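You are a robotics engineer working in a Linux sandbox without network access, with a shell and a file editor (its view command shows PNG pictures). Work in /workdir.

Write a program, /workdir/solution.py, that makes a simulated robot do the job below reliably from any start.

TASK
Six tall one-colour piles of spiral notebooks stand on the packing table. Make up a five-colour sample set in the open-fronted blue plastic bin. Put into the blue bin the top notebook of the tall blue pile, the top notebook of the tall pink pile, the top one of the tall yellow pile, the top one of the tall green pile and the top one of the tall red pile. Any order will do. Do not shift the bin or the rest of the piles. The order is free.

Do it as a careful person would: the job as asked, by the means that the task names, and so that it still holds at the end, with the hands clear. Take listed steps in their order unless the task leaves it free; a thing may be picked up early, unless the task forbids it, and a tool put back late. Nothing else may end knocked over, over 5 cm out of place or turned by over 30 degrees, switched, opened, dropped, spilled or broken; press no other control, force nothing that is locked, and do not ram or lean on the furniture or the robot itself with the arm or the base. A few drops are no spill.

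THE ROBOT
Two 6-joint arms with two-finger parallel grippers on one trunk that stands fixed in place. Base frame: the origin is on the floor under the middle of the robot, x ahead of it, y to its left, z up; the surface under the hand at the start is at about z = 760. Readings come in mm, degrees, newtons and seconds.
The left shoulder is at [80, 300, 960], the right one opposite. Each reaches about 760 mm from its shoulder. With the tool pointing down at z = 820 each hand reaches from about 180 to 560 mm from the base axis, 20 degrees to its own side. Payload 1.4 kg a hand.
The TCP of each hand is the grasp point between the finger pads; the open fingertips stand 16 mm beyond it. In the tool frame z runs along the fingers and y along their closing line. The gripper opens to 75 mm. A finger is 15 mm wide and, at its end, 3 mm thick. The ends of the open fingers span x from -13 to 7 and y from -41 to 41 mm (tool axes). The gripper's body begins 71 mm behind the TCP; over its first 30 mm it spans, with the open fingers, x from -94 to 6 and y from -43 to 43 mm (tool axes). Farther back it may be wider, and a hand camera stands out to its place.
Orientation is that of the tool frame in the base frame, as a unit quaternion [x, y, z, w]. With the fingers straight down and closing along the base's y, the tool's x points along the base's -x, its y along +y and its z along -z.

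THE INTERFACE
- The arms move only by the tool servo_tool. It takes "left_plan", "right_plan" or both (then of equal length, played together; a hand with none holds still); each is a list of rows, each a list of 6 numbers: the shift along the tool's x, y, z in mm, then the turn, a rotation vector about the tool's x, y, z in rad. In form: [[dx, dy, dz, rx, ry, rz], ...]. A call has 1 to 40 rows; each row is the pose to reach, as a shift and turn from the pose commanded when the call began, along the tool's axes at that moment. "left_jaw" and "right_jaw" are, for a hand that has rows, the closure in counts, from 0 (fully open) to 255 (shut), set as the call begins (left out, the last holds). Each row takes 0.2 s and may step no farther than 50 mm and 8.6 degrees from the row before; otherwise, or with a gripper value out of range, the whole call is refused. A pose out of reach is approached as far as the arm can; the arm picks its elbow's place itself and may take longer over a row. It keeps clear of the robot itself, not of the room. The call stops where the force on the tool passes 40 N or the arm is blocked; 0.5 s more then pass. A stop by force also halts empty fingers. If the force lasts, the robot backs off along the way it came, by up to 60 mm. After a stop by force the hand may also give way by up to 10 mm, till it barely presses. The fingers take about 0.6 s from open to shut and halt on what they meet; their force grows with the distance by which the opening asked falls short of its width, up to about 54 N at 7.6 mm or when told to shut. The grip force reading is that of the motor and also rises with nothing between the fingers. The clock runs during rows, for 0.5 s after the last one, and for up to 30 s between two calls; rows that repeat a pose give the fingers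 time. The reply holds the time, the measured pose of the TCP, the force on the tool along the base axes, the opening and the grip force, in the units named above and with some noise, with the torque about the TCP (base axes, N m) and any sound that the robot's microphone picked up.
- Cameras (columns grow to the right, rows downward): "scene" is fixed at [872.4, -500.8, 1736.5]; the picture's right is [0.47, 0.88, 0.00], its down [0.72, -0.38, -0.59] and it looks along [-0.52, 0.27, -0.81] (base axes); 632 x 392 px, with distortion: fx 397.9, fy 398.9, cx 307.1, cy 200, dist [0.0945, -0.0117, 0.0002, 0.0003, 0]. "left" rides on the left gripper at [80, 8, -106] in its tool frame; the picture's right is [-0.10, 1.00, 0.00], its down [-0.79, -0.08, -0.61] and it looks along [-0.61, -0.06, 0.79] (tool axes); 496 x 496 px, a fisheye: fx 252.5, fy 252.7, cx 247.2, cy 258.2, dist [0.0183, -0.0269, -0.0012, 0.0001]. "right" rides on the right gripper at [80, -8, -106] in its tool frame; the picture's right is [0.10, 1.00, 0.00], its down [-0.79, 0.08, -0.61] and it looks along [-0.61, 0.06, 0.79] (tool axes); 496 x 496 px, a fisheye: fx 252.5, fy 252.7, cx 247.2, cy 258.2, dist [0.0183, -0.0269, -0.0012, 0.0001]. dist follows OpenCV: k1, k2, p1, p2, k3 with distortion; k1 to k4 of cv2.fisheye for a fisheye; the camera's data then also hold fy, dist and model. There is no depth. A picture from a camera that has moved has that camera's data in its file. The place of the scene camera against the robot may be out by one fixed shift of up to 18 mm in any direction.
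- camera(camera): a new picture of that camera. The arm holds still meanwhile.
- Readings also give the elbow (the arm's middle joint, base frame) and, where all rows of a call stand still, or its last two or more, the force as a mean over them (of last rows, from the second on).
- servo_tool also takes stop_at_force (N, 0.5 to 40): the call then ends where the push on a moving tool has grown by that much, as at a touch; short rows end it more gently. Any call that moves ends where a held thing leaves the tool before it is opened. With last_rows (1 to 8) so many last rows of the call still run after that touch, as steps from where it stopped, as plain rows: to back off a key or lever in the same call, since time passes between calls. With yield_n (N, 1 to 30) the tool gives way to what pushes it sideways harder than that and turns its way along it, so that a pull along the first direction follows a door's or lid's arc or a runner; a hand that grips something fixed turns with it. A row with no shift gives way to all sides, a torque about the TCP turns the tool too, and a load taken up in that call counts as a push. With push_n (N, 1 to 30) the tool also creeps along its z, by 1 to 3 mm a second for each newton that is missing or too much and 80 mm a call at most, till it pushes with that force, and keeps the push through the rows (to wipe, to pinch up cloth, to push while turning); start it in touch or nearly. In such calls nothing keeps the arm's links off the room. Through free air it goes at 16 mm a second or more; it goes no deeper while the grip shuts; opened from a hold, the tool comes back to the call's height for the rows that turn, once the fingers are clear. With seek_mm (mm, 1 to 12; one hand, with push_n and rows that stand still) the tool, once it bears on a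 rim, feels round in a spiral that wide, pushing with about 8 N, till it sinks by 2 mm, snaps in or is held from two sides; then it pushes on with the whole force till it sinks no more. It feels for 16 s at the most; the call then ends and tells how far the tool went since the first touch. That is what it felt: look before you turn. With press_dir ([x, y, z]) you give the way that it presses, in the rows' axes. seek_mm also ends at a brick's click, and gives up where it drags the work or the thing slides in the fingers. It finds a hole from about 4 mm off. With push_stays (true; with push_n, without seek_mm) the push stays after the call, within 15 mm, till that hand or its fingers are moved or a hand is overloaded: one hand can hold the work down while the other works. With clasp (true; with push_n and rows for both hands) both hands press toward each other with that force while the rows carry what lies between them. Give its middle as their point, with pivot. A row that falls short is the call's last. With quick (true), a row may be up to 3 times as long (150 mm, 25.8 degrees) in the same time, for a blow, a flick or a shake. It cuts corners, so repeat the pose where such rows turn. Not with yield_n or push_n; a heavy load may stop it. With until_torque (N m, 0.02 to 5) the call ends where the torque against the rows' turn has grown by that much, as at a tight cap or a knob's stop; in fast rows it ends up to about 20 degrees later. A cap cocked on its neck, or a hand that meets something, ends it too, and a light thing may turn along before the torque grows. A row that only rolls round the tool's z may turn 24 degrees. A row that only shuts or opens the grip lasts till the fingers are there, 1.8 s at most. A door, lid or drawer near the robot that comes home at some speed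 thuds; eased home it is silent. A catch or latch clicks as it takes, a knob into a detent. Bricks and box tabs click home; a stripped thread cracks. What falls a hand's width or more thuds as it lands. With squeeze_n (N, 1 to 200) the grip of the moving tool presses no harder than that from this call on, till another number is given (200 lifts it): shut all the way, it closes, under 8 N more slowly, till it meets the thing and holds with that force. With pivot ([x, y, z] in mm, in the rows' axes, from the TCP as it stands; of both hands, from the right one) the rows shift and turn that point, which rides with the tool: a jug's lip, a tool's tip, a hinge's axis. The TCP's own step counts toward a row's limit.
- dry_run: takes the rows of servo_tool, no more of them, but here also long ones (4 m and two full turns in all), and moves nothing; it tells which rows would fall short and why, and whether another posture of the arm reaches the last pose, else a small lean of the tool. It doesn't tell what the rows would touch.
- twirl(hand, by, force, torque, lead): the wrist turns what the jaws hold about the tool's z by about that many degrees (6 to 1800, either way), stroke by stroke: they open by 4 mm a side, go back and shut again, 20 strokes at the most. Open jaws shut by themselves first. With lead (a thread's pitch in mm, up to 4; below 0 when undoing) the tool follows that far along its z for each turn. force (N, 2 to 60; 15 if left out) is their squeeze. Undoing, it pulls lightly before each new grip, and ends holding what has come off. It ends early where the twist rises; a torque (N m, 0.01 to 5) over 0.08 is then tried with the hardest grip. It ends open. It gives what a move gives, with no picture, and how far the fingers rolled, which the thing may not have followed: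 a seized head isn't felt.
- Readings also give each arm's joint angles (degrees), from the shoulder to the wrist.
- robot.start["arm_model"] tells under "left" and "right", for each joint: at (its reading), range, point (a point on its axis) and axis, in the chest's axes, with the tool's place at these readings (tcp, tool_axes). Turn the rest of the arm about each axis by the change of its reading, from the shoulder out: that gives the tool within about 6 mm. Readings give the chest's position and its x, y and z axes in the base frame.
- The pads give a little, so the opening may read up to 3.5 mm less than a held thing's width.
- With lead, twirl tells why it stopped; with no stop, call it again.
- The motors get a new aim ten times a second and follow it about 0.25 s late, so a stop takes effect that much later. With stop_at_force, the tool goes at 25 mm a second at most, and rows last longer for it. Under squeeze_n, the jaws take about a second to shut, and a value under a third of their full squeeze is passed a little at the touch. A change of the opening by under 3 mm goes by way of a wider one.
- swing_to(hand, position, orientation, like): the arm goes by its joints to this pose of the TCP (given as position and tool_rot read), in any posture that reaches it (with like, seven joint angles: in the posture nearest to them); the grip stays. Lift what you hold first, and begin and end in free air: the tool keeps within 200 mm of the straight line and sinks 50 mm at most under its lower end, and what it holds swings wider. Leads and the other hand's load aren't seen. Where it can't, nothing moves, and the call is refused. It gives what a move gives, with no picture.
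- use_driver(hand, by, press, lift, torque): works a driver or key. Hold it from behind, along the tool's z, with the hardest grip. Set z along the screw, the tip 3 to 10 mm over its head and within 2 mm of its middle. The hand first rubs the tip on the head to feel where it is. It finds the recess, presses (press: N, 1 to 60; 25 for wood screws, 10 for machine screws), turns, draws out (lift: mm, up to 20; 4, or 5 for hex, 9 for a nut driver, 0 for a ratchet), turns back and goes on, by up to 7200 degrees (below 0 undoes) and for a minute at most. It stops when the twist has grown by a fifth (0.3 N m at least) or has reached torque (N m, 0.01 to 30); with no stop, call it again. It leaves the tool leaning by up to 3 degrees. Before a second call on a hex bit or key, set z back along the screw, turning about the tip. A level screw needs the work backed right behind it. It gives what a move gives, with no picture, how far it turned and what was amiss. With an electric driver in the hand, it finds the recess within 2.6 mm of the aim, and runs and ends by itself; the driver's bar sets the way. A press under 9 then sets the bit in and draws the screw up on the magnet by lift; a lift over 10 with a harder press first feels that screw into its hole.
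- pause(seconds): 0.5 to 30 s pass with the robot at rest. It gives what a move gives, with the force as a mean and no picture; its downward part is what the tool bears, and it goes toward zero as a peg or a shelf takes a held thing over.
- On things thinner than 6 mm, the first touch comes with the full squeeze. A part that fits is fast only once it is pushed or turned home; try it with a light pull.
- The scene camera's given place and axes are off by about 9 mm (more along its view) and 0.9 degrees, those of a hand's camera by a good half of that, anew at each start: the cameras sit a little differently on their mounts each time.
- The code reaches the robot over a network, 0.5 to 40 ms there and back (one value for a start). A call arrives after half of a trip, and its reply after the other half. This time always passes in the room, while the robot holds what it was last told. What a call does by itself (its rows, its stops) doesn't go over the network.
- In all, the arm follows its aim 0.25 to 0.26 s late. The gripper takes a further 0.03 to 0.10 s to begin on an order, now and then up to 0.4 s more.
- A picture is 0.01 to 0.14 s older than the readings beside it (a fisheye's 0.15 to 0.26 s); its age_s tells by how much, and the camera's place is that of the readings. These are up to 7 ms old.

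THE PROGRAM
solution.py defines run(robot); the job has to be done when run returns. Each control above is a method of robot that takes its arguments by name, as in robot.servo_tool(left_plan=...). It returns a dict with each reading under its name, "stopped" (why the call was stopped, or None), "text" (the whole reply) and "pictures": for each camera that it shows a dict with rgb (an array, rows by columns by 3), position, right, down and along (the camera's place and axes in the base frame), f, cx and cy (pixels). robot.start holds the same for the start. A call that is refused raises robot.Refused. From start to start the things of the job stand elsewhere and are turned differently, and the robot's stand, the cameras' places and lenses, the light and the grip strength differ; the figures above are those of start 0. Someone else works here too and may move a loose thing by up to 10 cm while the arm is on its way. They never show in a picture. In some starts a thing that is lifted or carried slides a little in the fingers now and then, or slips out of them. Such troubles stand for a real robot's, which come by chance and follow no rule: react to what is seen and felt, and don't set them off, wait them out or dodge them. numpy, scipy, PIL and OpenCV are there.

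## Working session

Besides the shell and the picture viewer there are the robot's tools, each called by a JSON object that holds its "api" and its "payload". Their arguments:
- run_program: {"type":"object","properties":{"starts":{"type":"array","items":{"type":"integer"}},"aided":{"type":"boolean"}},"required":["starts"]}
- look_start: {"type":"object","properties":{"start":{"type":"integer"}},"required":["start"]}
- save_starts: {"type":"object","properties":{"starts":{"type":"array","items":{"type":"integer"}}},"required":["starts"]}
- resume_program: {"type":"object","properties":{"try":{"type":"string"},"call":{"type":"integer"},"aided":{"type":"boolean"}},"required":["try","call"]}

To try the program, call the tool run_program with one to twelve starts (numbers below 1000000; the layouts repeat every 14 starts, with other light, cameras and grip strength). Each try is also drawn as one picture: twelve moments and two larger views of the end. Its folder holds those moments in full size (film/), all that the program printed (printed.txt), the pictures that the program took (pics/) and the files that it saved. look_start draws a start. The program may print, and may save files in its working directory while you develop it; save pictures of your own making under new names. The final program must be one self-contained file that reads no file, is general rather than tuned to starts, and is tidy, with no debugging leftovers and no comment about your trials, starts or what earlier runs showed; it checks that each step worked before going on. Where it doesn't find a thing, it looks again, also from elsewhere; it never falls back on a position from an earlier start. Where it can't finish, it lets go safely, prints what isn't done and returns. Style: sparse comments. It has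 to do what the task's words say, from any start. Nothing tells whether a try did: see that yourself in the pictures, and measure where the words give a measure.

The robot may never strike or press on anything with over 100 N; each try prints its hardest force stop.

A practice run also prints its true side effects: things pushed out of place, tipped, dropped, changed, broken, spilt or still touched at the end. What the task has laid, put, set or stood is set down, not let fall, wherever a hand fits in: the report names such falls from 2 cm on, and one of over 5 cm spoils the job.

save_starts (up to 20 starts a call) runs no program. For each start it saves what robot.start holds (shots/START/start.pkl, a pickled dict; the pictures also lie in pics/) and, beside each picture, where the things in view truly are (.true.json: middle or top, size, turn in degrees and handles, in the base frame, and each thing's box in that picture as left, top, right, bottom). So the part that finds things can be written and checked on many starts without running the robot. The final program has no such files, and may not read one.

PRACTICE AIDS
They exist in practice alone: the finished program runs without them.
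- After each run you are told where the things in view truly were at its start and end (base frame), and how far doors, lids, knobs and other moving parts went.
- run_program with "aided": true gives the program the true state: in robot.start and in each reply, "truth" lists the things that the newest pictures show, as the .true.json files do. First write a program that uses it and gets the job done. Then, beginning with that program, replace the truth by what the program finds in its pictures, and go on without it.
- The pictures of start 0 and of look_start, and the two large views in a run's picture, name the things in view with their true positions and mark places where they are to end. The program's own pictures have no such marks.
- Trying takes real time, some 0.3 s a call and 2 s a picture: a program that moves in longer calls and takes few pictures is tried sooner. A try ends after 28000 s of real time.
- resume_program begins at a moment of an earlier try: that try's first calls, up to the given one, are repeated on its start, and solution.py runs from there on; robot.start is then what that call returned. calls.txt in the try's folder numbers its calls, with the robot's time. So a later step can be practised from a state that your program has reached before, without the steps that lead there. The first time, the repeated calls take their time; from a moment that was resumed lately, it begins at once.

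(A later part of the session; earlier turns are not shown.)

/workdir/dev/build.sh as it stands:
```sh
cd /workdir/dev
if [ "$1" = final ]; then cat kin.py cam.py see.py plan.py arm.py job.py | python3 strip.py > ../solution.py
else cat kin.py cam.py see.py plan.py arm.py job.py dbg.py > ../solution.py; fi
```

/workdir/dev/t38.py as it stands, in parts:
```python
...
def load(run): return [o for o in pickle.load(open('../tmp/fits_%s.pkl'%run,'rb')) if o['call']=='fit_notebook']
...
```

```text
truly, at the end (base frame, mm): parts bin middle [425.0, 8.0, 822.0], turned -159.0 degrees; spiral notebook middle [399.0, 47.0, 779.0], turned -165.0 degrees; spiral notebook middle [397.0, 45.0, 789.0], turned 14.0 degrees; spiral notebook middle [418.0, 55.0, 809.0], turned 23.0 degrees; spiral notebook middle [403.0, 47.0, 799.0], turned 14.0 degrees; notebook cover middle [434.0, -543.0, 900.0], turned to -0.0 degrees (shut 0.0, open 185.0); spiral notebook middle [431.0, -547.0, 896.0], turned 55.0 degrees; notebook cover middle [441.0, -537.0, 891.0], turned to -0.0 degrees (shut 0.0, open 185.0); spiral notebook middle [443.0, -533.0, 887.0], turned -123.0 degrees; stiff spiral notebook middle [435.0, -545.0, 878.0], turned 55.0 degrees; stiff spiral notebook middle [446.0, -532.0, 870.0], turned -124.0 degrees; spiral notebook middle [513.0, -469.0, 896.0], turned 50.0 degrees; notebook cover middle [516.0, -465.0, 900.0], turned to -0.0 degrees (shut 0.0, open 185.0); stiff spiral notebook middle [438.0, -545.0, 861.0], turned 55.0 degrees; notebook cover middle [518.0, -459.0, 891.0], turned to -0.0 degrees (shut 0.0, open 185.0); stiff spiral notebook middle [449.0, -532.0, 852.0], turned -125.0 degrees
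truly, parts that move: far ear of the mailer box flap turns from 95 (shut) to 0 (open) degrees: 0 at the start, 0 to 0 on the way, 0 at the end; mailer box flap turns from 100 (shut) to 0 (open) degrees: 0.1 at the start, 0.1 to 0.1 on the way, 0.1 at the end; notebook cover turns from 0 (shut) to 185 (open) degrees: -0 at the start, -0 to -0 on the way, -0 at the end; near ear of the mailer box flap turns from 95 (shut) to 0 (open) degrees: 0 at the start, 0 to 0 on the way, 0 at the end; mailer box lid turns from 0 (shut) to 170 (open) degrees: -0 at the start, -0 to -0 on the way, -0 at the end; notebook cover turns from 0 (shut) to 185 (open) degrees: -0 at the start, -0 to -0 on the way, -0 at the end; notebook cover turns from 0 (shut) to 185 (open) degrees: -0 at the start, -0 to -0 on the way, -0 at the end; notebook cover turns from 0 (shut) to 185 (open) degrees: -0 at the start, -0 to -0 on the way, -0 at the end
All five notebooks lie in the bin.

start 155: the program ran to its end; ended at 405 s after 191 calls; force stops 0; side effects: blue bin was pushed out of place; picture: runs/020_start155/film.png
truly, at the start (base frame, mm): spiral notebook middle [715.0, -175.0, 906.0], turned 90.0 degrees; parts bin middle [321.0, -118.0, 822.0], turned 180.0 degrees; spiral notebook middle [720.0, -72.0, 906.0], turned 90.0 degrees; spiral notebook middle [715.0, 42.0, 896.0], turned 90.0 degrees; spiral notebook middle [719.0, 272.0, 924.0], turned 90.0 degrees; spiral notebook middle [714.0, 162.0, 916.0], turned 90.0 degrees; far ear of the mailer box flap middle [572.0, -399.0, 826.0], turned to 0.0 degrees (shut 95.0, open 0.0); mailer box flap middle [681.0, -395.0, 826.0], turned to 0.1 degrees (shut 100.0, open 0.0); notebook cover middle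 [719.0, 276.0, 928.0], turned to -0.0 degrees (shut 0.0, open 185.0); notebook cover middle [714.0, 167.0, 919.0], turned to -0.0 degrees (shut 0.0, open 185.0); notebook cover middle [715.0, -170.0, 910.0], turned to -0.0 degrees (shut 0.0, open 185.0); stiff spiral notebook middle [744.0, 286.0, 870.0], turned -92.0 degrees; stiff spiral notebook middle [743.0, 270.0, 896.0], turned 88.0 degrees; spiral notebook middle [744.0, 286.0, 905.0], turned -94.0 degrees; notebook cover middle [744.0, 281.0, 909.0], turned to -0.0 degrees (shut 0.0, open 185.0); spiral notebook middle [743.0, 269.0, 913.0], turned 86.0 degrees
truly, at the end (base frame, mm): parts bin middle [251.0, -180.0, 822.0], turned 177.0 degrees; spiral notebook middle [255.0, -149.0, 786.0], turned 148.0 degrees; spiral notebook middle [238.0, -226.0, 785.0], turned 4.0 degrees; spiral notebook middle [239.0, -229.0, 805.0], turned -3.0 degrees; spiral notebook middle [233.0, -229.0, 795.0], turned -3.0 degrees; far ear of the mailer box flap middle [572.0, -399.0, 826.0], turned to 0.0 degrees (shut 95.0, open 0.0); notebook cover middle [244.0, -230.0, 809.0], turned to -0.0 degrees (shut 0.0, open 185.0); notebook cover middle [238.0, -230.0, 799.0], turned to -0.0 degrees (shut 0.0, open 185.0); notebook cover middle [243.0, -226.0, 790.0], turned to -0.0 degrees (shut 0.0, open 185.0); binding coil middle [689.0, 558.0, 886.0], turned -176.0 degrees; binding coil middle [704.0, 559.0, 886.0], turned -176.0 degrees; wrapped exercise book pack middle [696.0, -482.0, 854.0], turned -68.0 degrees; exercise book middle [688.0, -507.0, 832.0], turned -70.0 degrees; mailer box flap middle [681.0, -395.0, 826.0], turned to 0.1 degrees (shut 100.0, open 0.0); ream of copy paper middle [699.0, 567.0, 842.0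], turned 93.0 degrees; notebook cover middle [251.0, -147.0, 790.0], turned to -0.0 degrees (shut 0.0, open 185.0)
truly, parts that move: far ear of the mailer box flap turns from 95 (shut) to 0 (open) degrees: 0 at the start, 0 to 0 on the way, 0 at the end; mailer box flap turns from 100 (shut) to 0 (open) degrees: 0.1 at the start, 0.1 to 0.1 on the way, 0.1 at the end; notebook cover turns from 0 (shut) to 185 (open) degrees: -0 at the start, -0 to -0 on the way, -0 at the end; notebook cover turns from 0 (shut) to 185 (open) degrees: -0 at the start, -0 to -0 on the way, -0 at the end; notebook cover turns from 0 (shut) to 185 (open) degrees: -0 at the start, -0 to -0 on the way, -0 at the end; notebook cover turns from 0 (shut) to 185 (open) degrees: -0 at the start, -0 to -0 on the way, -0 at the end; notebook cover turns from 0 (shut) to 185 (open) degrees: -0 at the start, -0 to -0 on the way, -0 at the end; notebook cover turns from 0 (shut) to 185 (open) degrees: -0 at the start, -0 to -0 on the way, -0 at the end
pink: the bin has moved
pink: the right arm does not get where it should
All five notebooks lie in the bin.

start 156: the program ran to its end; ended at 232 s after 146 calls; force stops 0; side effects: none; picture: runs/020_start156/film.png
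truly, at the start (base frame, mm): spiral notebook middle [417.0, -594.0, 906.0], turned 45.0 degrees; parts bin middle [492.0, -18.0, 822.0], turned -145.0 degrees; spiral notebook middle [494.0, -525.0, 906.0], turned 45.0 degrees; spiral notebook middle [570.0, -441.0, 896.0], turned 45.0 degrees; spiral notebook middle [736.0, -281.0, 924.0], turned 45.0 degrees; spiral notebook middle [654.0, -355.0, 916.0], turned 45.0 degrees; far ear of the mailer box flap middle [158.0, -652.0, 826.0], turned to 0.0 degrees (shut 95.0, open 0.0); mailer box flap middle [238.0, -725.0, 826.0], turned to 0.1 degrees (shut 100.0, open 0.0); wrapped exercise book pack middle [187.0, -798.0, 854.0], turned -113.0 degrees; exercise book middle [163.0, -810.0, 832.0], turned -115.0 degrees; near ear of the mailer box flap middle [325.0, -790.0, 826.0], turned to 0.0 degrees (shut 95.0, open 0.0); mailer box lid middle [138.0, -847.0, 826.0], turned to -0.0 degrees (shut 0.0, open 170.0); mailer box middle [140.0, -844.0, 792.0], turned 50.0 degrees; notebook cover middle [420.0, -591.0, 910.0], turned to -0.0 degrees (shut 0.0, open 185.0); spiral notebook middle [432.0, -618.0, 895.0], turned 55.0 degrees; stiff spiral notebook middle [435.0, -616.0, 878.0], turned 55.0 degrees
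truly, at the end (base frame, mm): parts bin middle [492.0, -18.0, 822.0], turned -145.0 degrees; spiral notebook middle [532.0, -46.0, 789.0], turned 40.0 degrees; spiral notebook middle [523.0, -44.0, 812.0], turned 56.0 degrees; spiral notebook middle [529.0, -38.0, 800.0], turned 45.0 degrees; notebook cover middle [434.0, -614.0, 900.0], turned to -0.0 degrees (shut 0.0, open 185.0); notebook cover middle [441.0, -608.0, 891.0], turned to -0.0 degrees (shut 0.0, open 185.0); spiral notebook middle [431.0, -618.0, 896.0], turned 55.0 degrees; spiral notebook middle [443.0, -603.0, 887.0], turned -123.0 degrees; notebook cover middle [516.0, -536.0, 900.0], turned to -0.0 degrees (shut 0.0, open 185.0); spiral notebook middle [513.0, -539.0, 896.0], turned 50.0 degrees; stiff spiral notebook middle [434.0, -616.0, 878.0], turned 55.0 degrees; notebook cover middle [518.0, -529.0, 891.0], turned to -0.0 degrees (shut 0.0, open 185.0); stiff spiral notebook middle [446.0, -603.0, 870.0], turned -124.0 degrees; spiral notebook middle [521.0, -526.0, 888.0], turned -130.0 degrees; stiff spiral notebook middle [514.0, -539.0, 878.0], turned 51.0 degrees; stiff spiral notebook middle [438.0, -616.0, 861.0], turned 55.0 degrees
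truly, parts that move: far ear of the mailer box flap turns from 95 (shut) to 0 (open) degrees: 0 at the start, 0 to 0 on the way, 0 at the end; mailer box flap turns from 100 (shut) to 0 (open) degrees: 0.1 at the start, 0.1 to 0.1 on the way, 0.1 at the end; near ear of the mailer box flap turns from 95 (shut) to 0 (open) degrees: 0 at the start, 0 to 0 on the way, 0 at the end; mailer box lid turns from 0 (shut) to 170 (open) degrees: -0 at the start, -0 to -0 on the way, -0 at the end; notebook cover turns from 0 (shut) to 185 (open) degrees: -0 at the start, -0 to -0 on the way, -0 at the end; notebook cover turns from 0 (shut) to 185 (open) degrees: -0 at the start, -0 to -0 on the way, -0 at the end; notebook cover turns from 0 (shut) to 185 (open) degrees: -0 at the start, -0 to -0 on the way, -0 at the end; notebook cover turns from 0 (shut) to 185 (open) degrees: -0 at the start, -0 to -0 on the way, -0 at the end
All five notebooks lie in the bin.
```

View /workdir/runs/020_start147/film.png

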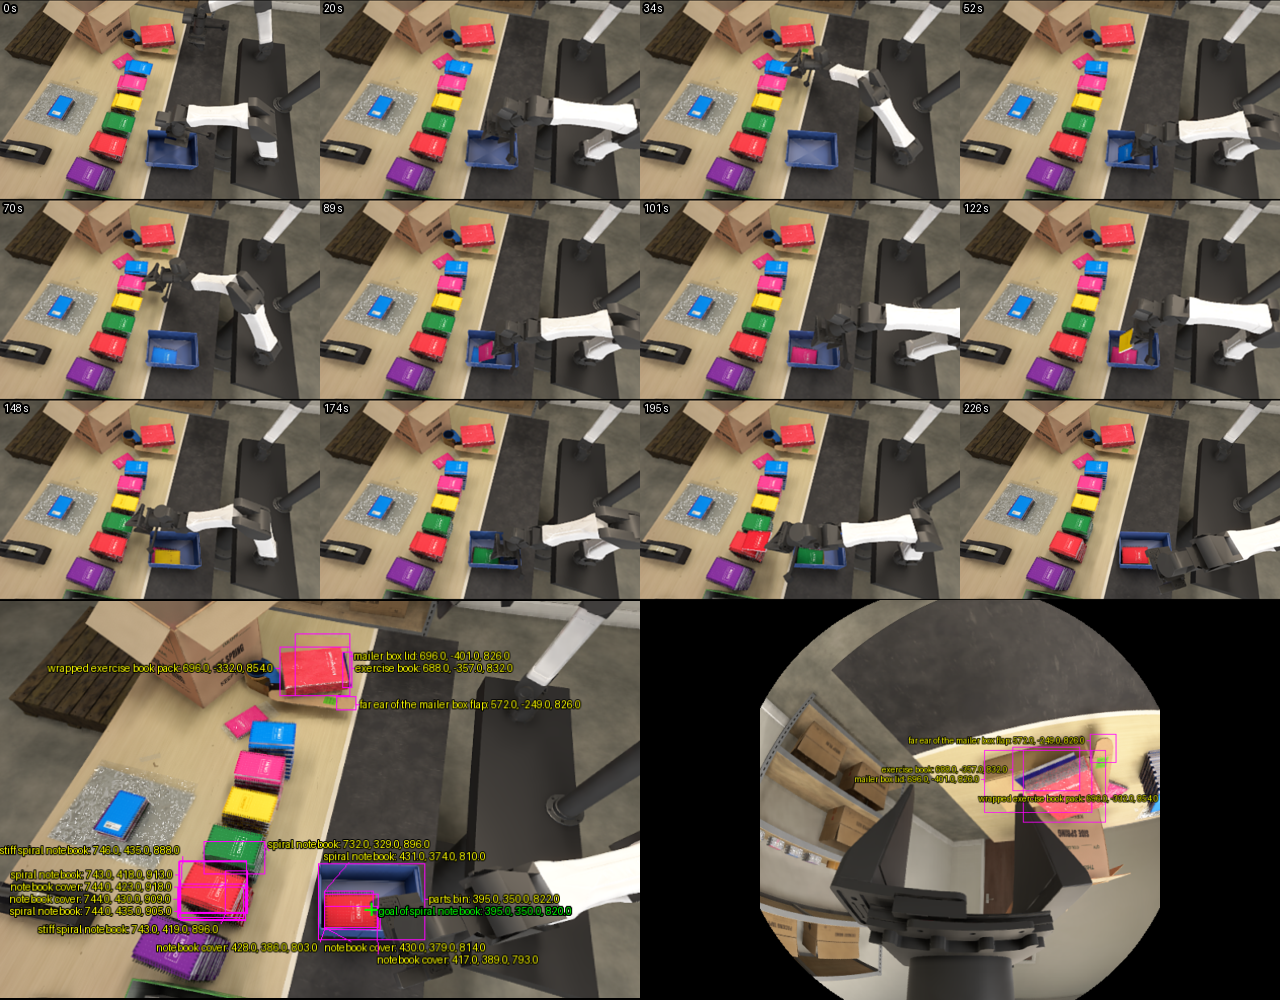

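```bash
cd /workdir/runs/020_start147; ls; ls pics | head -80; cat calls.txt | head -150
```

```text
calls.txt
film
film.png
pics
printed.txt
solution.py
000_left.json
000_left.png
000_right.json
000_right.png
000_scene.json
000_scene.png
006_scene.json
006_scene.png
009_left.json
009_left.png
012_left.json
012_left.png
014_left.json
014_left.png
016_left.json
016_left.png
020_left.json
020_left.png
028_left.json
028_left.png
031_left.json
031_left.png
042_left.json
042_left.png
044_left.json
044_left.png
047_left.json
047_left.png
049_left.json
049_left.png
051_left.json
051_left.png
059_left.json
059_left.png
062_left.json
062_left.png
073_left.json
073_left.png
075_left.json
075_left.png
078_left.json
078_left.png
081_left.json
081_left.png
083_left.json
083_left.png
091_left.json
091_left.png
094_left.json
094_left.png
104_left.json
104_left.png
106_left.json
106_left.png
108_left.json
108_left.png
112_left.json
112_left.png
114_left.json
114_left.png
121_left.json
121_left.png
123_left.json
123_left.png
133_left.json
133_left.png
135_left.json
135_left.png
138_left.json
138_left.png
140_left.json
140_left.png
142_left.json
142_left.png
149_left.json
149_left.png
151_left.json
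151_left.png
165_left.json
165_left.png
1 2.3 s servo_tool
2 5.3 s servo_tool
3 7.2 s servo_tool
4 10.1 s servo_tool
5 10.1 s camera
6 20.2 s servo_tool
7 20.2 s camera
8 26.4 s servo_tool
9 26.4 s camera
10 29.2 s servo_tool
11 29.2 s camera
12 31.2 s servo_tool
13 31.2 s camera
14 33.5 s servo_tool
15 34.5 s servo_tool
16 34.5 s camera
17 36.2 s servo_tool
18 37.1 s servo_tool
19 39.3 s servo_tool
20 41.4 s servo_tool
21 46.3 s servo_tool
22 46.3 s camera
23 48.1 s servo_tool
24 50.1 s servo_tool
25 50.1 s camera
26 51.7 s servo_tool
27 53.0 s servo_tool
28 54.5 s servo_tool
29 55.9 s servo_tool
30 57.4 s servo_tool
31 59.3 s servo_tool
32 62.8 s servo_tool
33 62.8 s camera
34 67.4 s servo_tool
35 67.4 s camera
36 69.8 s servo_tool
37 69.8 s camera
38 71.3 s servo_tool
39 71.3 s camera
40 73.0 s servo_tool
41 73.0 s camera
42 75.2 s servo_tool
43 76.1 s servo_tool
44 77.8 s servo_tool
45 80.0 s servo_tool
46 84.0 s servo_tool
47 84.0 s camera
48 85.8 s servo_tool
49 87.5 s servo_tool
50 87.5 s camera
51 89.2 s servo_tool
52 90.5 s servo_tool
53 92.2 s servo_tool
54 93.5 s servo_tool
55 95.0 s servo_tool
56 97.4 s servo_tool
57 101.1 s servo_tool
58 101.1 s camera
59 104.8 s servo_tool
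60 104.8 s camera
61 107.2 s servo_tool
62 107.2 s camera
63 108.7 s servo_tool
64 109.6 s servo_tool
65 109.6 s camera
66 111.3 s servo_tool
67 111.3 s camera
68 113.5 s servo_tool
69 114.5 s servo_tool
70 116.2 s servo_tool
71 118.3 s servo_tool
72 122.1 s servo_tool
73 122.2 s camera
74 123.8 s servo_tool
75 125.6 s servo_tool
76 125.6 s camera
77 127.0 s servo_tool
78 128.4 s servo_tool
79 129.9 s servo_tool
80 131.2 s servo_tool
81 132.7 s servo_tool
82 136.5 s servo_tool
83 140.2 s servo_tool
84 140.2 s camera
85 144.1 s servo_tool
86 144.1 s camera
87 146.4 s servo_tool
88 146.4 s camera
89 147.9 s servo_tool
90 148.8 s servo_tool
91 148.9 s camera
92 150.6 s servo_tool
93 150.6 s camera
94 152.9 s servo_tool
95 153.8 s servo_tool
96 155.7 s servo_tool
97 157.8 s servo_tool
98 161.3 s servo_tool
99 161.3 s camera
100 163.6 s servo_tool
101 163.6 s camera
102 165.0 s servo_tool
103 166.3 s servo_tool
104 168.1 s servo_tool
105 169.4 s servo_tool
106 170.9 s servo_tool
107 174.2 s servo_tool
108 177.8 s servo_tool
109 177.8 s camera
110 181.9 s servo_tool
111 181.9 s camera
112 184.1 s servo_tool
113 184.1 s camera
114 185.7 s servo_tool
115 185.7 s camera
116 187.6 s servo_tool
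117 187.6 s camera
118 190.3 s servo_tool
119 191.2 s servo_tool
120 192.9 s servo_tool
121 195.1 s servo_tool
122 197.9 s servo_tool
123 197.9 s camera
124 200.4 s servo_tool
125 200.4 s camera
126 202.1 s servo_tool
127 203.0 s servo_tool
128 203.9 s servo_tool
129 204.9 s servo_tool
130 206.4 s servo_tool
131 208.7 s servo_tool
132 210.0 s servo_tool
133 211.5 s servo_tool
134 215.1 s servo_tool
135 218.6 s servo_tool
136 219.9 s servo_tool
137 219.9 s camera
138 225.8 s servo_tool
```

```bash
cd /workdir/runs/020_start147; ls film; python3 - <<'E'
import cv2,numpy as np,glob,json
fs=['123','149','151','165']
ims=[cv2.imread(f'pics/{f}_left.png') for f in fs]
top=np.hstack(ims[:2]);bot=np.hstack(ims[2:])
cv2.imwrite('/workdir/tmp/a.png',np.vstack([top,bot]))
for f in fs: print(f,json.load(open(f'pics/{f}_left.json')))
E
```

```text
00_0s.png
01_20s.png
02_34s.png
03_52s.png
04_70s.png
05_89s.png
06_101s.png
07_122s.png
08_148s.png
09_174s.png
10_195s.png
11_226s.png
123 {'position': [377.9, 447.6, 1050.0], 'right': [0.8107, 0.0875, 0.579], 'down': [-0.2045, -0.8843, 0.4198], 'along': [0.5487, -0.4587, -0.699], 'f': 252.5, 'cx': 247.2, 'cy': 258.2, 'fy': 252.7, 'dist': [0.0183, -0.0269, -0.0012, 0.0001], 'model': 'fisheye', 'age_s': 0.169}
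149 {'position': [345.2, 437.0, 1125.8], 'right': [0.8187, 0.0888, 0.5673], 'down': [-0.2074, -0.8755, 0.4363], 'along': [0.5355, -0.4749, -0.6984], 'f': 252.5, 'cx': 247.2, 'cy': 258.2, 'fy': 252.7, 'dist': [0.0183, -0.0269, -0.0012, 0.0001], 'model': 'fisheye', 'age_s': 0.159}
151 {'position': [357.2, 445.0, 1056.0], 'right': [0.8188, 0.0947, 0.5662], 'down': [-0.1954, -0.8814, 0.4301], 'along': [0.5398, -0.4628, -0.7032], 'f': 252.5, 'cx': 247.2, 'cy': 258.2, 'fy': 252.7, 'dist': [0.0183, -0.0269, -0.0012, 0.0001], 'model': 'fisheye', 'age_s': 0.172}
165 {'position': [339.5, 433.1, 1122.6], 'right': [0.8162, 0.0942, 0.5701], 'down': [-0.194, -0.8847, 0.4239], 'along': [0.5443, -0.4565, -0.7038], 'f': 252.5, 'cx': 247.2, 'cy': 258.2, 'fy': 252.7, 'dist': [0.0183, -0.0269, -0.0012, 0.0001], 'model': 'fisheye', 'age_s': 0.159}
```

View /workdir/tmp/a.png

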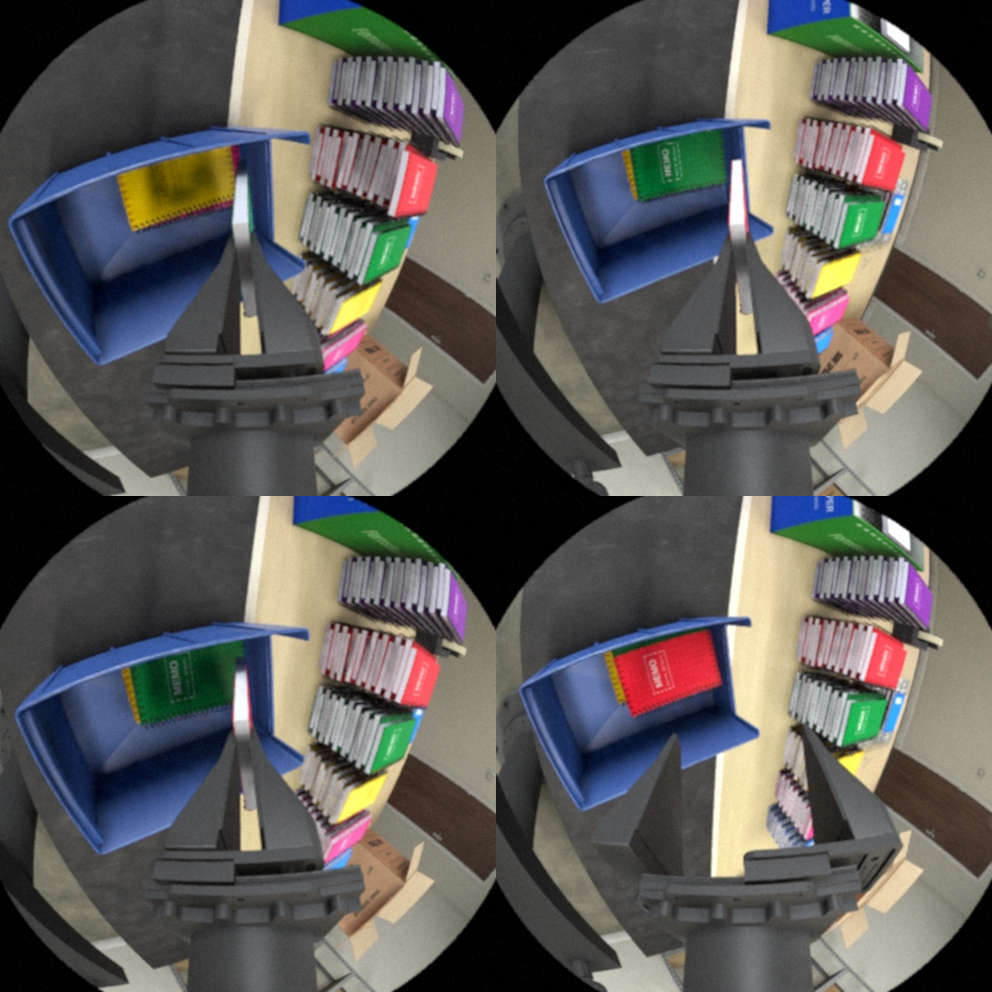

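View /workdir/runs/020_start155/film.png

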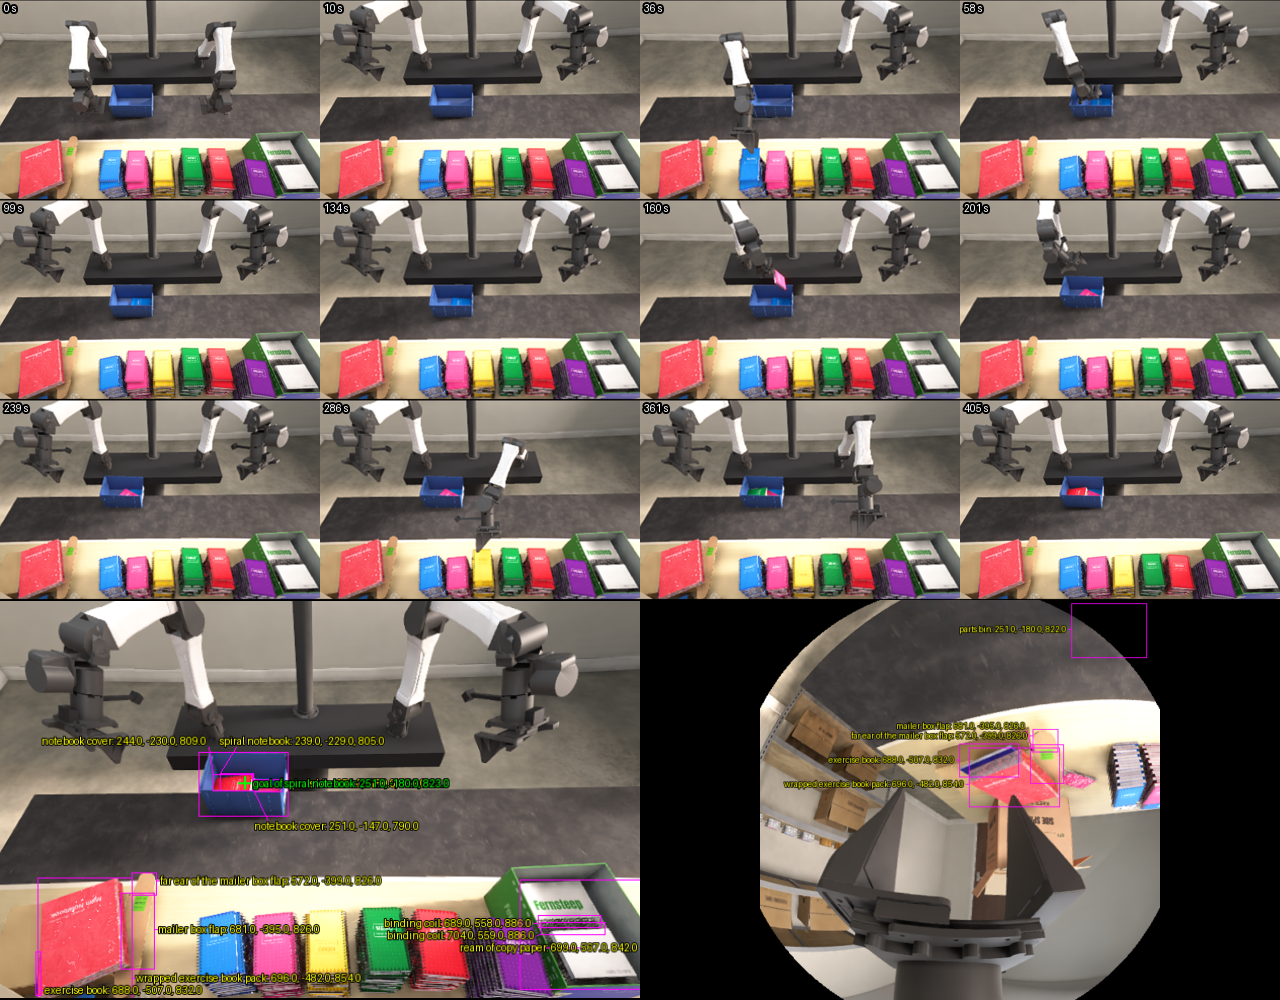

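```bash
cd /workdir/dev; cat dbg.py; cat t23.py; cat t47.py; cat t66.py; cat ../runs/020_start155/calls.txt | head -90 | tr '\n' ';'; ls ../runs/020_start155/pics/*.png | xargs -n1 basename | tr '\n' ' '
```

```text
import pickle, traceback, time
np.set_printoptions(precision=1, suppress=True, linewidth=200)
LOG = []; WALL=[0,0]; T0=time.time()
def note(*a):
    print(file=open('notes.txt','a'), *[('%.2f' % x if isinstance(x, float) else tuple(x) if isinstance(x, tuple) else x) for x in a], flush=True)
def held(arm, tag):
    arm.look(); r = LOG[-1][1]
    for u in r.get('truth', []):
        if u['name'] == 'spiral notebook' and 10 < u['tilt'] < 170: note('  true', tag, u['centre'], u['tilt'], u['foot_top_z'], apply(inv(arm.now), u['centre']))
class Spy:
    def __init__(self, robot): self.robot, self.start, self.Refused = robot, robot.start, robot.Refused
    def servo_tool(self, **k):
        t=time.time(); r = self.robot.servo_tool(**k); WALL[0]+=time.time()-t; LOG.append(('move', dict({a: b for a, b in r.items() if a != 'pictures'}, order=k)))
        for a in r:
            if 'reach' in a or 'sound' in a or 'heard' in a: note('!!', r['t'], a, r[a])
        if r['stopped']: note('!! STOP', r['t'], r['stopped'])
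        return r
    def camera(self, **k):
        t=time.time(); r = self.robot.camera(**k); WALL[1]+=time.time()-t; LOG.append(('look', r))
        for u in r.get('truth', []):
            if u['name'] == 'parts bin':
                key = (u['centre'], u['yaw'])
                if key != getattr(self, 'bin', None): note('  true bin', key)
                self.bin = key
        return r
_play = Arm.play
def play(self, *a):
    try: return _play(self, *a)
    finally: LOG[-1][1].update(aim=self.aim, joints=self.joints, side=self.side)
Arm.play = play
_run = run
def run(robot):
    spy = Spy(robot)
    try: _run(spy)
    except Exception as e:
        note(traceback.format_exc()); print(repr(e))
        for c in ('scene', 'left', 'right'): spy.camera(camera=c)
    note('wall', time.time()-T0, WALL, time.process_time())
    pickle.dump([('start', robot.start)] + LOG, open('log.pkl', 'wb'))
import sys,glob
exec(open('kin.py').read()+open('cam.py').read()+open('see.py').read()+open('plan.py').read()+open('arm.py').read()+open('job.py').read()+open('util.py').read())
def mk(d):
    v=View.__new__(View); v.__dict__=dict(d); v.free=v.free.astype(np.float32); return v
if __name__=='__main__':
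  for f in sorted(glob.glob('../tmp/fits_*.pkl'))[int(sys.argv[1])::2]:
    line=f[-12:-4]
    for o in pickle.load(open(f,'rb')):
        kind='L' if o['guess'][2,3]<850 else 'O' if o['arg']==250 else 'A' if o['call']=='notebook_near' else 'f'
        if kind in 'LO': continue
        T,s=globals()[o['call']](mk(o['view']),o['colour'],o['guess'],o['arg']); d=np.linalg.norm(apply(T,NEAR_EDGE)-apply(o['T'],NEAR_EDGE))
        line+=(' |'+o['colour'][0] if kind=='A' else '')+' %2.0f'%(100*s)+('(%2.0f,%.0fmm)'%(100*o['score'],d) if d>1.5 or abs(s-o['score'])>0.04 else '')
    print(line)
import pickle,sys,glob
import numpy as np
L=pickle.load(open(glob.glob('../runs/%s*'%sys.argv[1])[0]+'/log.pkl','rb'))
last={}
for i,(k,r) in enumerate(L):
    for u in r.get('truth',[]):
        if u['name']=='spiral notebook' and u['centre'][2]>885 and u['tilt']<5:
            key=(round(u['centre'][1]/60),)
    if 'truth' in r and k!='move':
        print(i,k,list(r['pictures']),r.get('t'),[(u['centre'],u['yaw'],u['tilt']) for u in r['truth'] if u['name']=='spiral notebook' and abs(u['centre'][1]-float(sys.argv[2]))<60])
__name__='x'; exec(open('t23.py').read())
run,colour,x,y=sys.argv[1],sys.argv[2],float(sys.argv[3]),float(sys.argv[4])
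L=pickle.load(open('../runs/%s/log.pkl'%run,'rb')); ims=[]
for o in pickle.load(open('../tmp/set_%s.pkl'%run,'rb')):
    if o['colour']!=colour: continue
    print(o['i'],o['call'][:4],'%.2f'%o['score'],o['T'][:3,3],[(u['centre'],u['yaw'],u['tilt']) for u in o['truth'] if u['name']=='spiral notebook' and np.hypot(u['centre'][0]-x,u['centre'][1]-y)<45][:2])
    if o['call']=='fit_notebook':
        v=mk(o['view']); im=big(v,2); draw(im,v,o['T'],BOOK_E,(0,0,0),2)
        c=(v.project(apply(o['T'],[-50,0,0]))*2).astype(int); c=np.clip(c,200,992-200); ims.append(im[c[1]-200:c[1]+200,c[0]-200:c[0]+200])
cv2.imwrite('../tmp/a.png',np.hstack(ims[:3]+ims[-1:]))
1 2.3 s servo_tool;2 5.2 s servo_tool;3 7.3 s servo_tool;4 10.3 s servo_tool;5 10.3 s camera;6 17.9 s servo_tool;7 17.9 s camera;8 24.6 s servo_tool;9 24.6 s camera;10 27.6 s servo_tool;11 27.6 s camera;12 29.6 s servo_tool;13 30.5 s servo_tool;14 31.4 s servo_tool;15 31.5 s camera;16 33.8 s servo_tool;17 33.8 s camera;18 36.0 s servo_tool;19 37.8 s servo_tool;20 39.9 s servo_tool;21 45.5 s servo_tool;22 45.5 s camera;23 48.2 s servo_tool;24 48.3 s camera;25 49.5 s servo_tool;26 50.8 s servo_tool;27 52.6 s servo_tool;28 53.9 s servo_tool;29 55.4 s servo_tool;30 58.1 s servo_tool;31 61.9 s servo_tool;32 61.9 s camera;33 70.2 s servo_tool;34 70.3 s camera;35 98.5 s servo_tool;36 98.5 s camera;37 103.2 s servo_tool;38 103.2 s camera;39 109.0 s servo_tool;40 109.0 s camera;41 117.7 s servo_tool;42 117.7 s camera;43 125.0 s servo_tool;44 125.0 s camera;45 134.1 s servo_tool;46 139.4 s servo_tool;47 139.4 s camera;48 141.7 s servo_tool;49 141.7 s camera;50 143.2 s servo_tool;51 144.2 s servo_tool;52 145.1 s servo_tool;53 145.1 s camera;54 146.8 s servo_tool;55 147.8 s servo_tool;56 147.8 s camera;57 150.0 s servo_tool;58 150.9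 s servo_tool;59 152.6 s servo_tool;60 154.7 s servo_tool;61 160.4 s servo_tool;62 160.4 s camera;63 162.2 s servo_tool;64 163.9 s servo_tool;65 164.9 s servo_tool;66 165.8 s servo_tool;67 166.7 s servo_tool;68 166.7 s camera;69 169.3 s servo_tool;70 171.0 s servo_tool;71 171.0 s camera;72 173.6 s servo_tool;73 173.6 s camera;74 174.9 s servo_tool;75 176.6 s servo_tool;76 177.7 s servo_tool;77 178.8 s servo_tool;78 180.0 s servo_tool;79 182.2 s servo_tool;80 184.1 s servo_tool;81 184.2 s camera;82 186.1 s servo_tool;83 187.8 s servo_tool;84 187.8 s camera;85 189.1 s servo_tool;86 190.4 s servo_tool;87 191.9 s servo_tool;88 193.2 s servo_tool;89 194.7 s servo_tool;90 197.4 s servo_tool;000_left.png 000_right.png 000_scene.png 007_scene.png 010_right.png 013_right.png 015_right.png 020_right.png 022_right.png 029_right.png 031_right.png 041_right.png 044_right.png 047_scene.png 049_left.png 052_left.png 055_left.png 058_left.png 062_right.png 065_right.png 069_right.png 072_right.png 080_right.png 086_right.png 090_right.png 092_right.png 101_right.png 104_right.png 114_right.png 116_right.png 119_scene.png 121_left.png 125_right.png 127_right.png 130_right.png 133_left.png 136_left.png 138_left.png 140_left.png 144_left.png 147_left.png 155_left.png 158_left.png 167_left.png 169_left.png 173_left.png 175_left.png 177_left.png 183_left.png 187_left.png 196_left.png 199_left.png 201_left.png 203_left.png 205_left.png 210_left.png 214_left.png 222_left.png 
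```

```bash
cd /workdir/dev && sh build.sh && cat util.py | head -40; cat t48.py
```

```text
import pickle, json, sys
from mont import mont
np.set_printoptions(precision=1,suppress=True,linewidth=200)
def box_edges(size):
    s=np.array(size)/2; E=[]
    for ax in range(3):
        o=[i for i in range(3) if i!=ax]
        for a in (-1,1):
            for b in (-1,1):
                p=np.zeros(3); p[o[0]]=a*s[o[0]]; p[o[1]]=b*s[o[1]]; q=p.copy(); p[ax]=-s[ax]; q[ax]=s[ax]; E.append((p,q))
    return E
def draw(im,view,T,edges,col,k=1):
    for p,q in edges:
        uv=(view.project(apply(T,np.linspace(p,q,12)))+0.5)*k-0.5
        cv2.polylines(im,[np.round(np.clip(uv,-1e4,1e4)*16).astype(np.int32)],False,col,1,cv2.LINE_AA,4)
def big(view,k): return cv2.resize(view.rgb[:,:,::-1],None,fx=k,fy=k,interpolation=cv2.INTER_CUBIC)
def truthT(t): return pose(turn(UP,t['yaw']),t['centre'])
def loadpic(f):
    p=json.load(open(f+'.json')); p['rgb']=cv2.imread(f+'.png')[:,:,::-1].copy(); return p
BOOK_E=[(np.array(a)+[0,3,-4],np.array(b)+[0,3,-4]) for a,b in box_edges([125,76,8])]
def BIN_E(): return [(w[i-1],w[i]) for w in bin_walls()[:4] for i in range(4)]
def truth(i):
    th=json.load(open(f'../shots/{i}/pics/000_scene.true.json'))['things']
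    b=[t for t in th if t['name']=='parts bin'][0]
    nb=[t for t in th if t['name']=='spiral notebook'][:5]
    B={c:pose(turn(UP,t['yaw']-90),np.array(t['centre'])+[0,0,4]) for c,t in zip(['blue','pink','yellow','red','green'],nb)}
    return B,pose(turn(UP,b['yaw']+90),b['centre'][:2]+[760])
LAY=[0,1,2,3,5,6,7,8,9,10,12,13]
__name__='x'; exec(open('t23.py').read())
from replay import replay
import os
run=sys.argv[1]; colour=sys.argv[2]
obs=[]
def hook(G,r):
    for name in ('notebook_near','fit_notebook'):
        def wrap(f,name):
            def g(view,c,guess,*a,**k):
                depth[0]+=1
                T,sc=f(view,c,guess,*a,**k)
                depth[0]-=1
                if depth[0]==0: obs.append(dict(i=r.i,view=dict(view.__dict__),colour=c,guess=guess.copy(),T=T,score=sc,call=name,arg=a[0],truth=L0[r.i][1].get('truth')))
                return T,sc
            return g
        G[name]=wrap(G[name],name)
depth=[0]
L0=pickle.load(open(glob.glob('/workdir/runs/%s*'%run)[0]+'/log.pkl','rb'))
replay(run,hook)
pickle.dump(obs,open('../tmp/fits2_%s.pkl'%run,'wb'))
ims=[]
for o in obs:
    if o['colour']!=colour: continue
    v=mk(o['view']); im=big(v,2)
    draw(im,v,o['guess'],BOOK_E,(255,0,0),2); draw(im,v,o['T'],BOOK_E,(0,0,255),2)
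    c=(v.project(o['guess'][:3,3])*2).astype(int); c=np.clip(c,200,992-200)
    im=im[c[1]-200:c[1]+200,c[0]-200:c[0]+200].copy()
    cv2.putText(im,'%d %s %.2f'%(o['i'],o['call'][:4],o['score']),(5,15),0,0.5,(0,255,0)); ims.append(im)
    print(sample(v.rgb,v.project(apply(o['guess'],[[[25,10,0],[-40,10,0]]]))),o['i'],o['call'],o['score'],o['guess'][:3,3],o['T'][:3,3])
ims=ims[:4]
while len(ims)%4: ims.append(ims[0]*0)
cv2.imwrite('../tmp/a.png',np.vstack([np.hstack(ims[i:i+4]) for i in range(0,len(ims),4)]))
```

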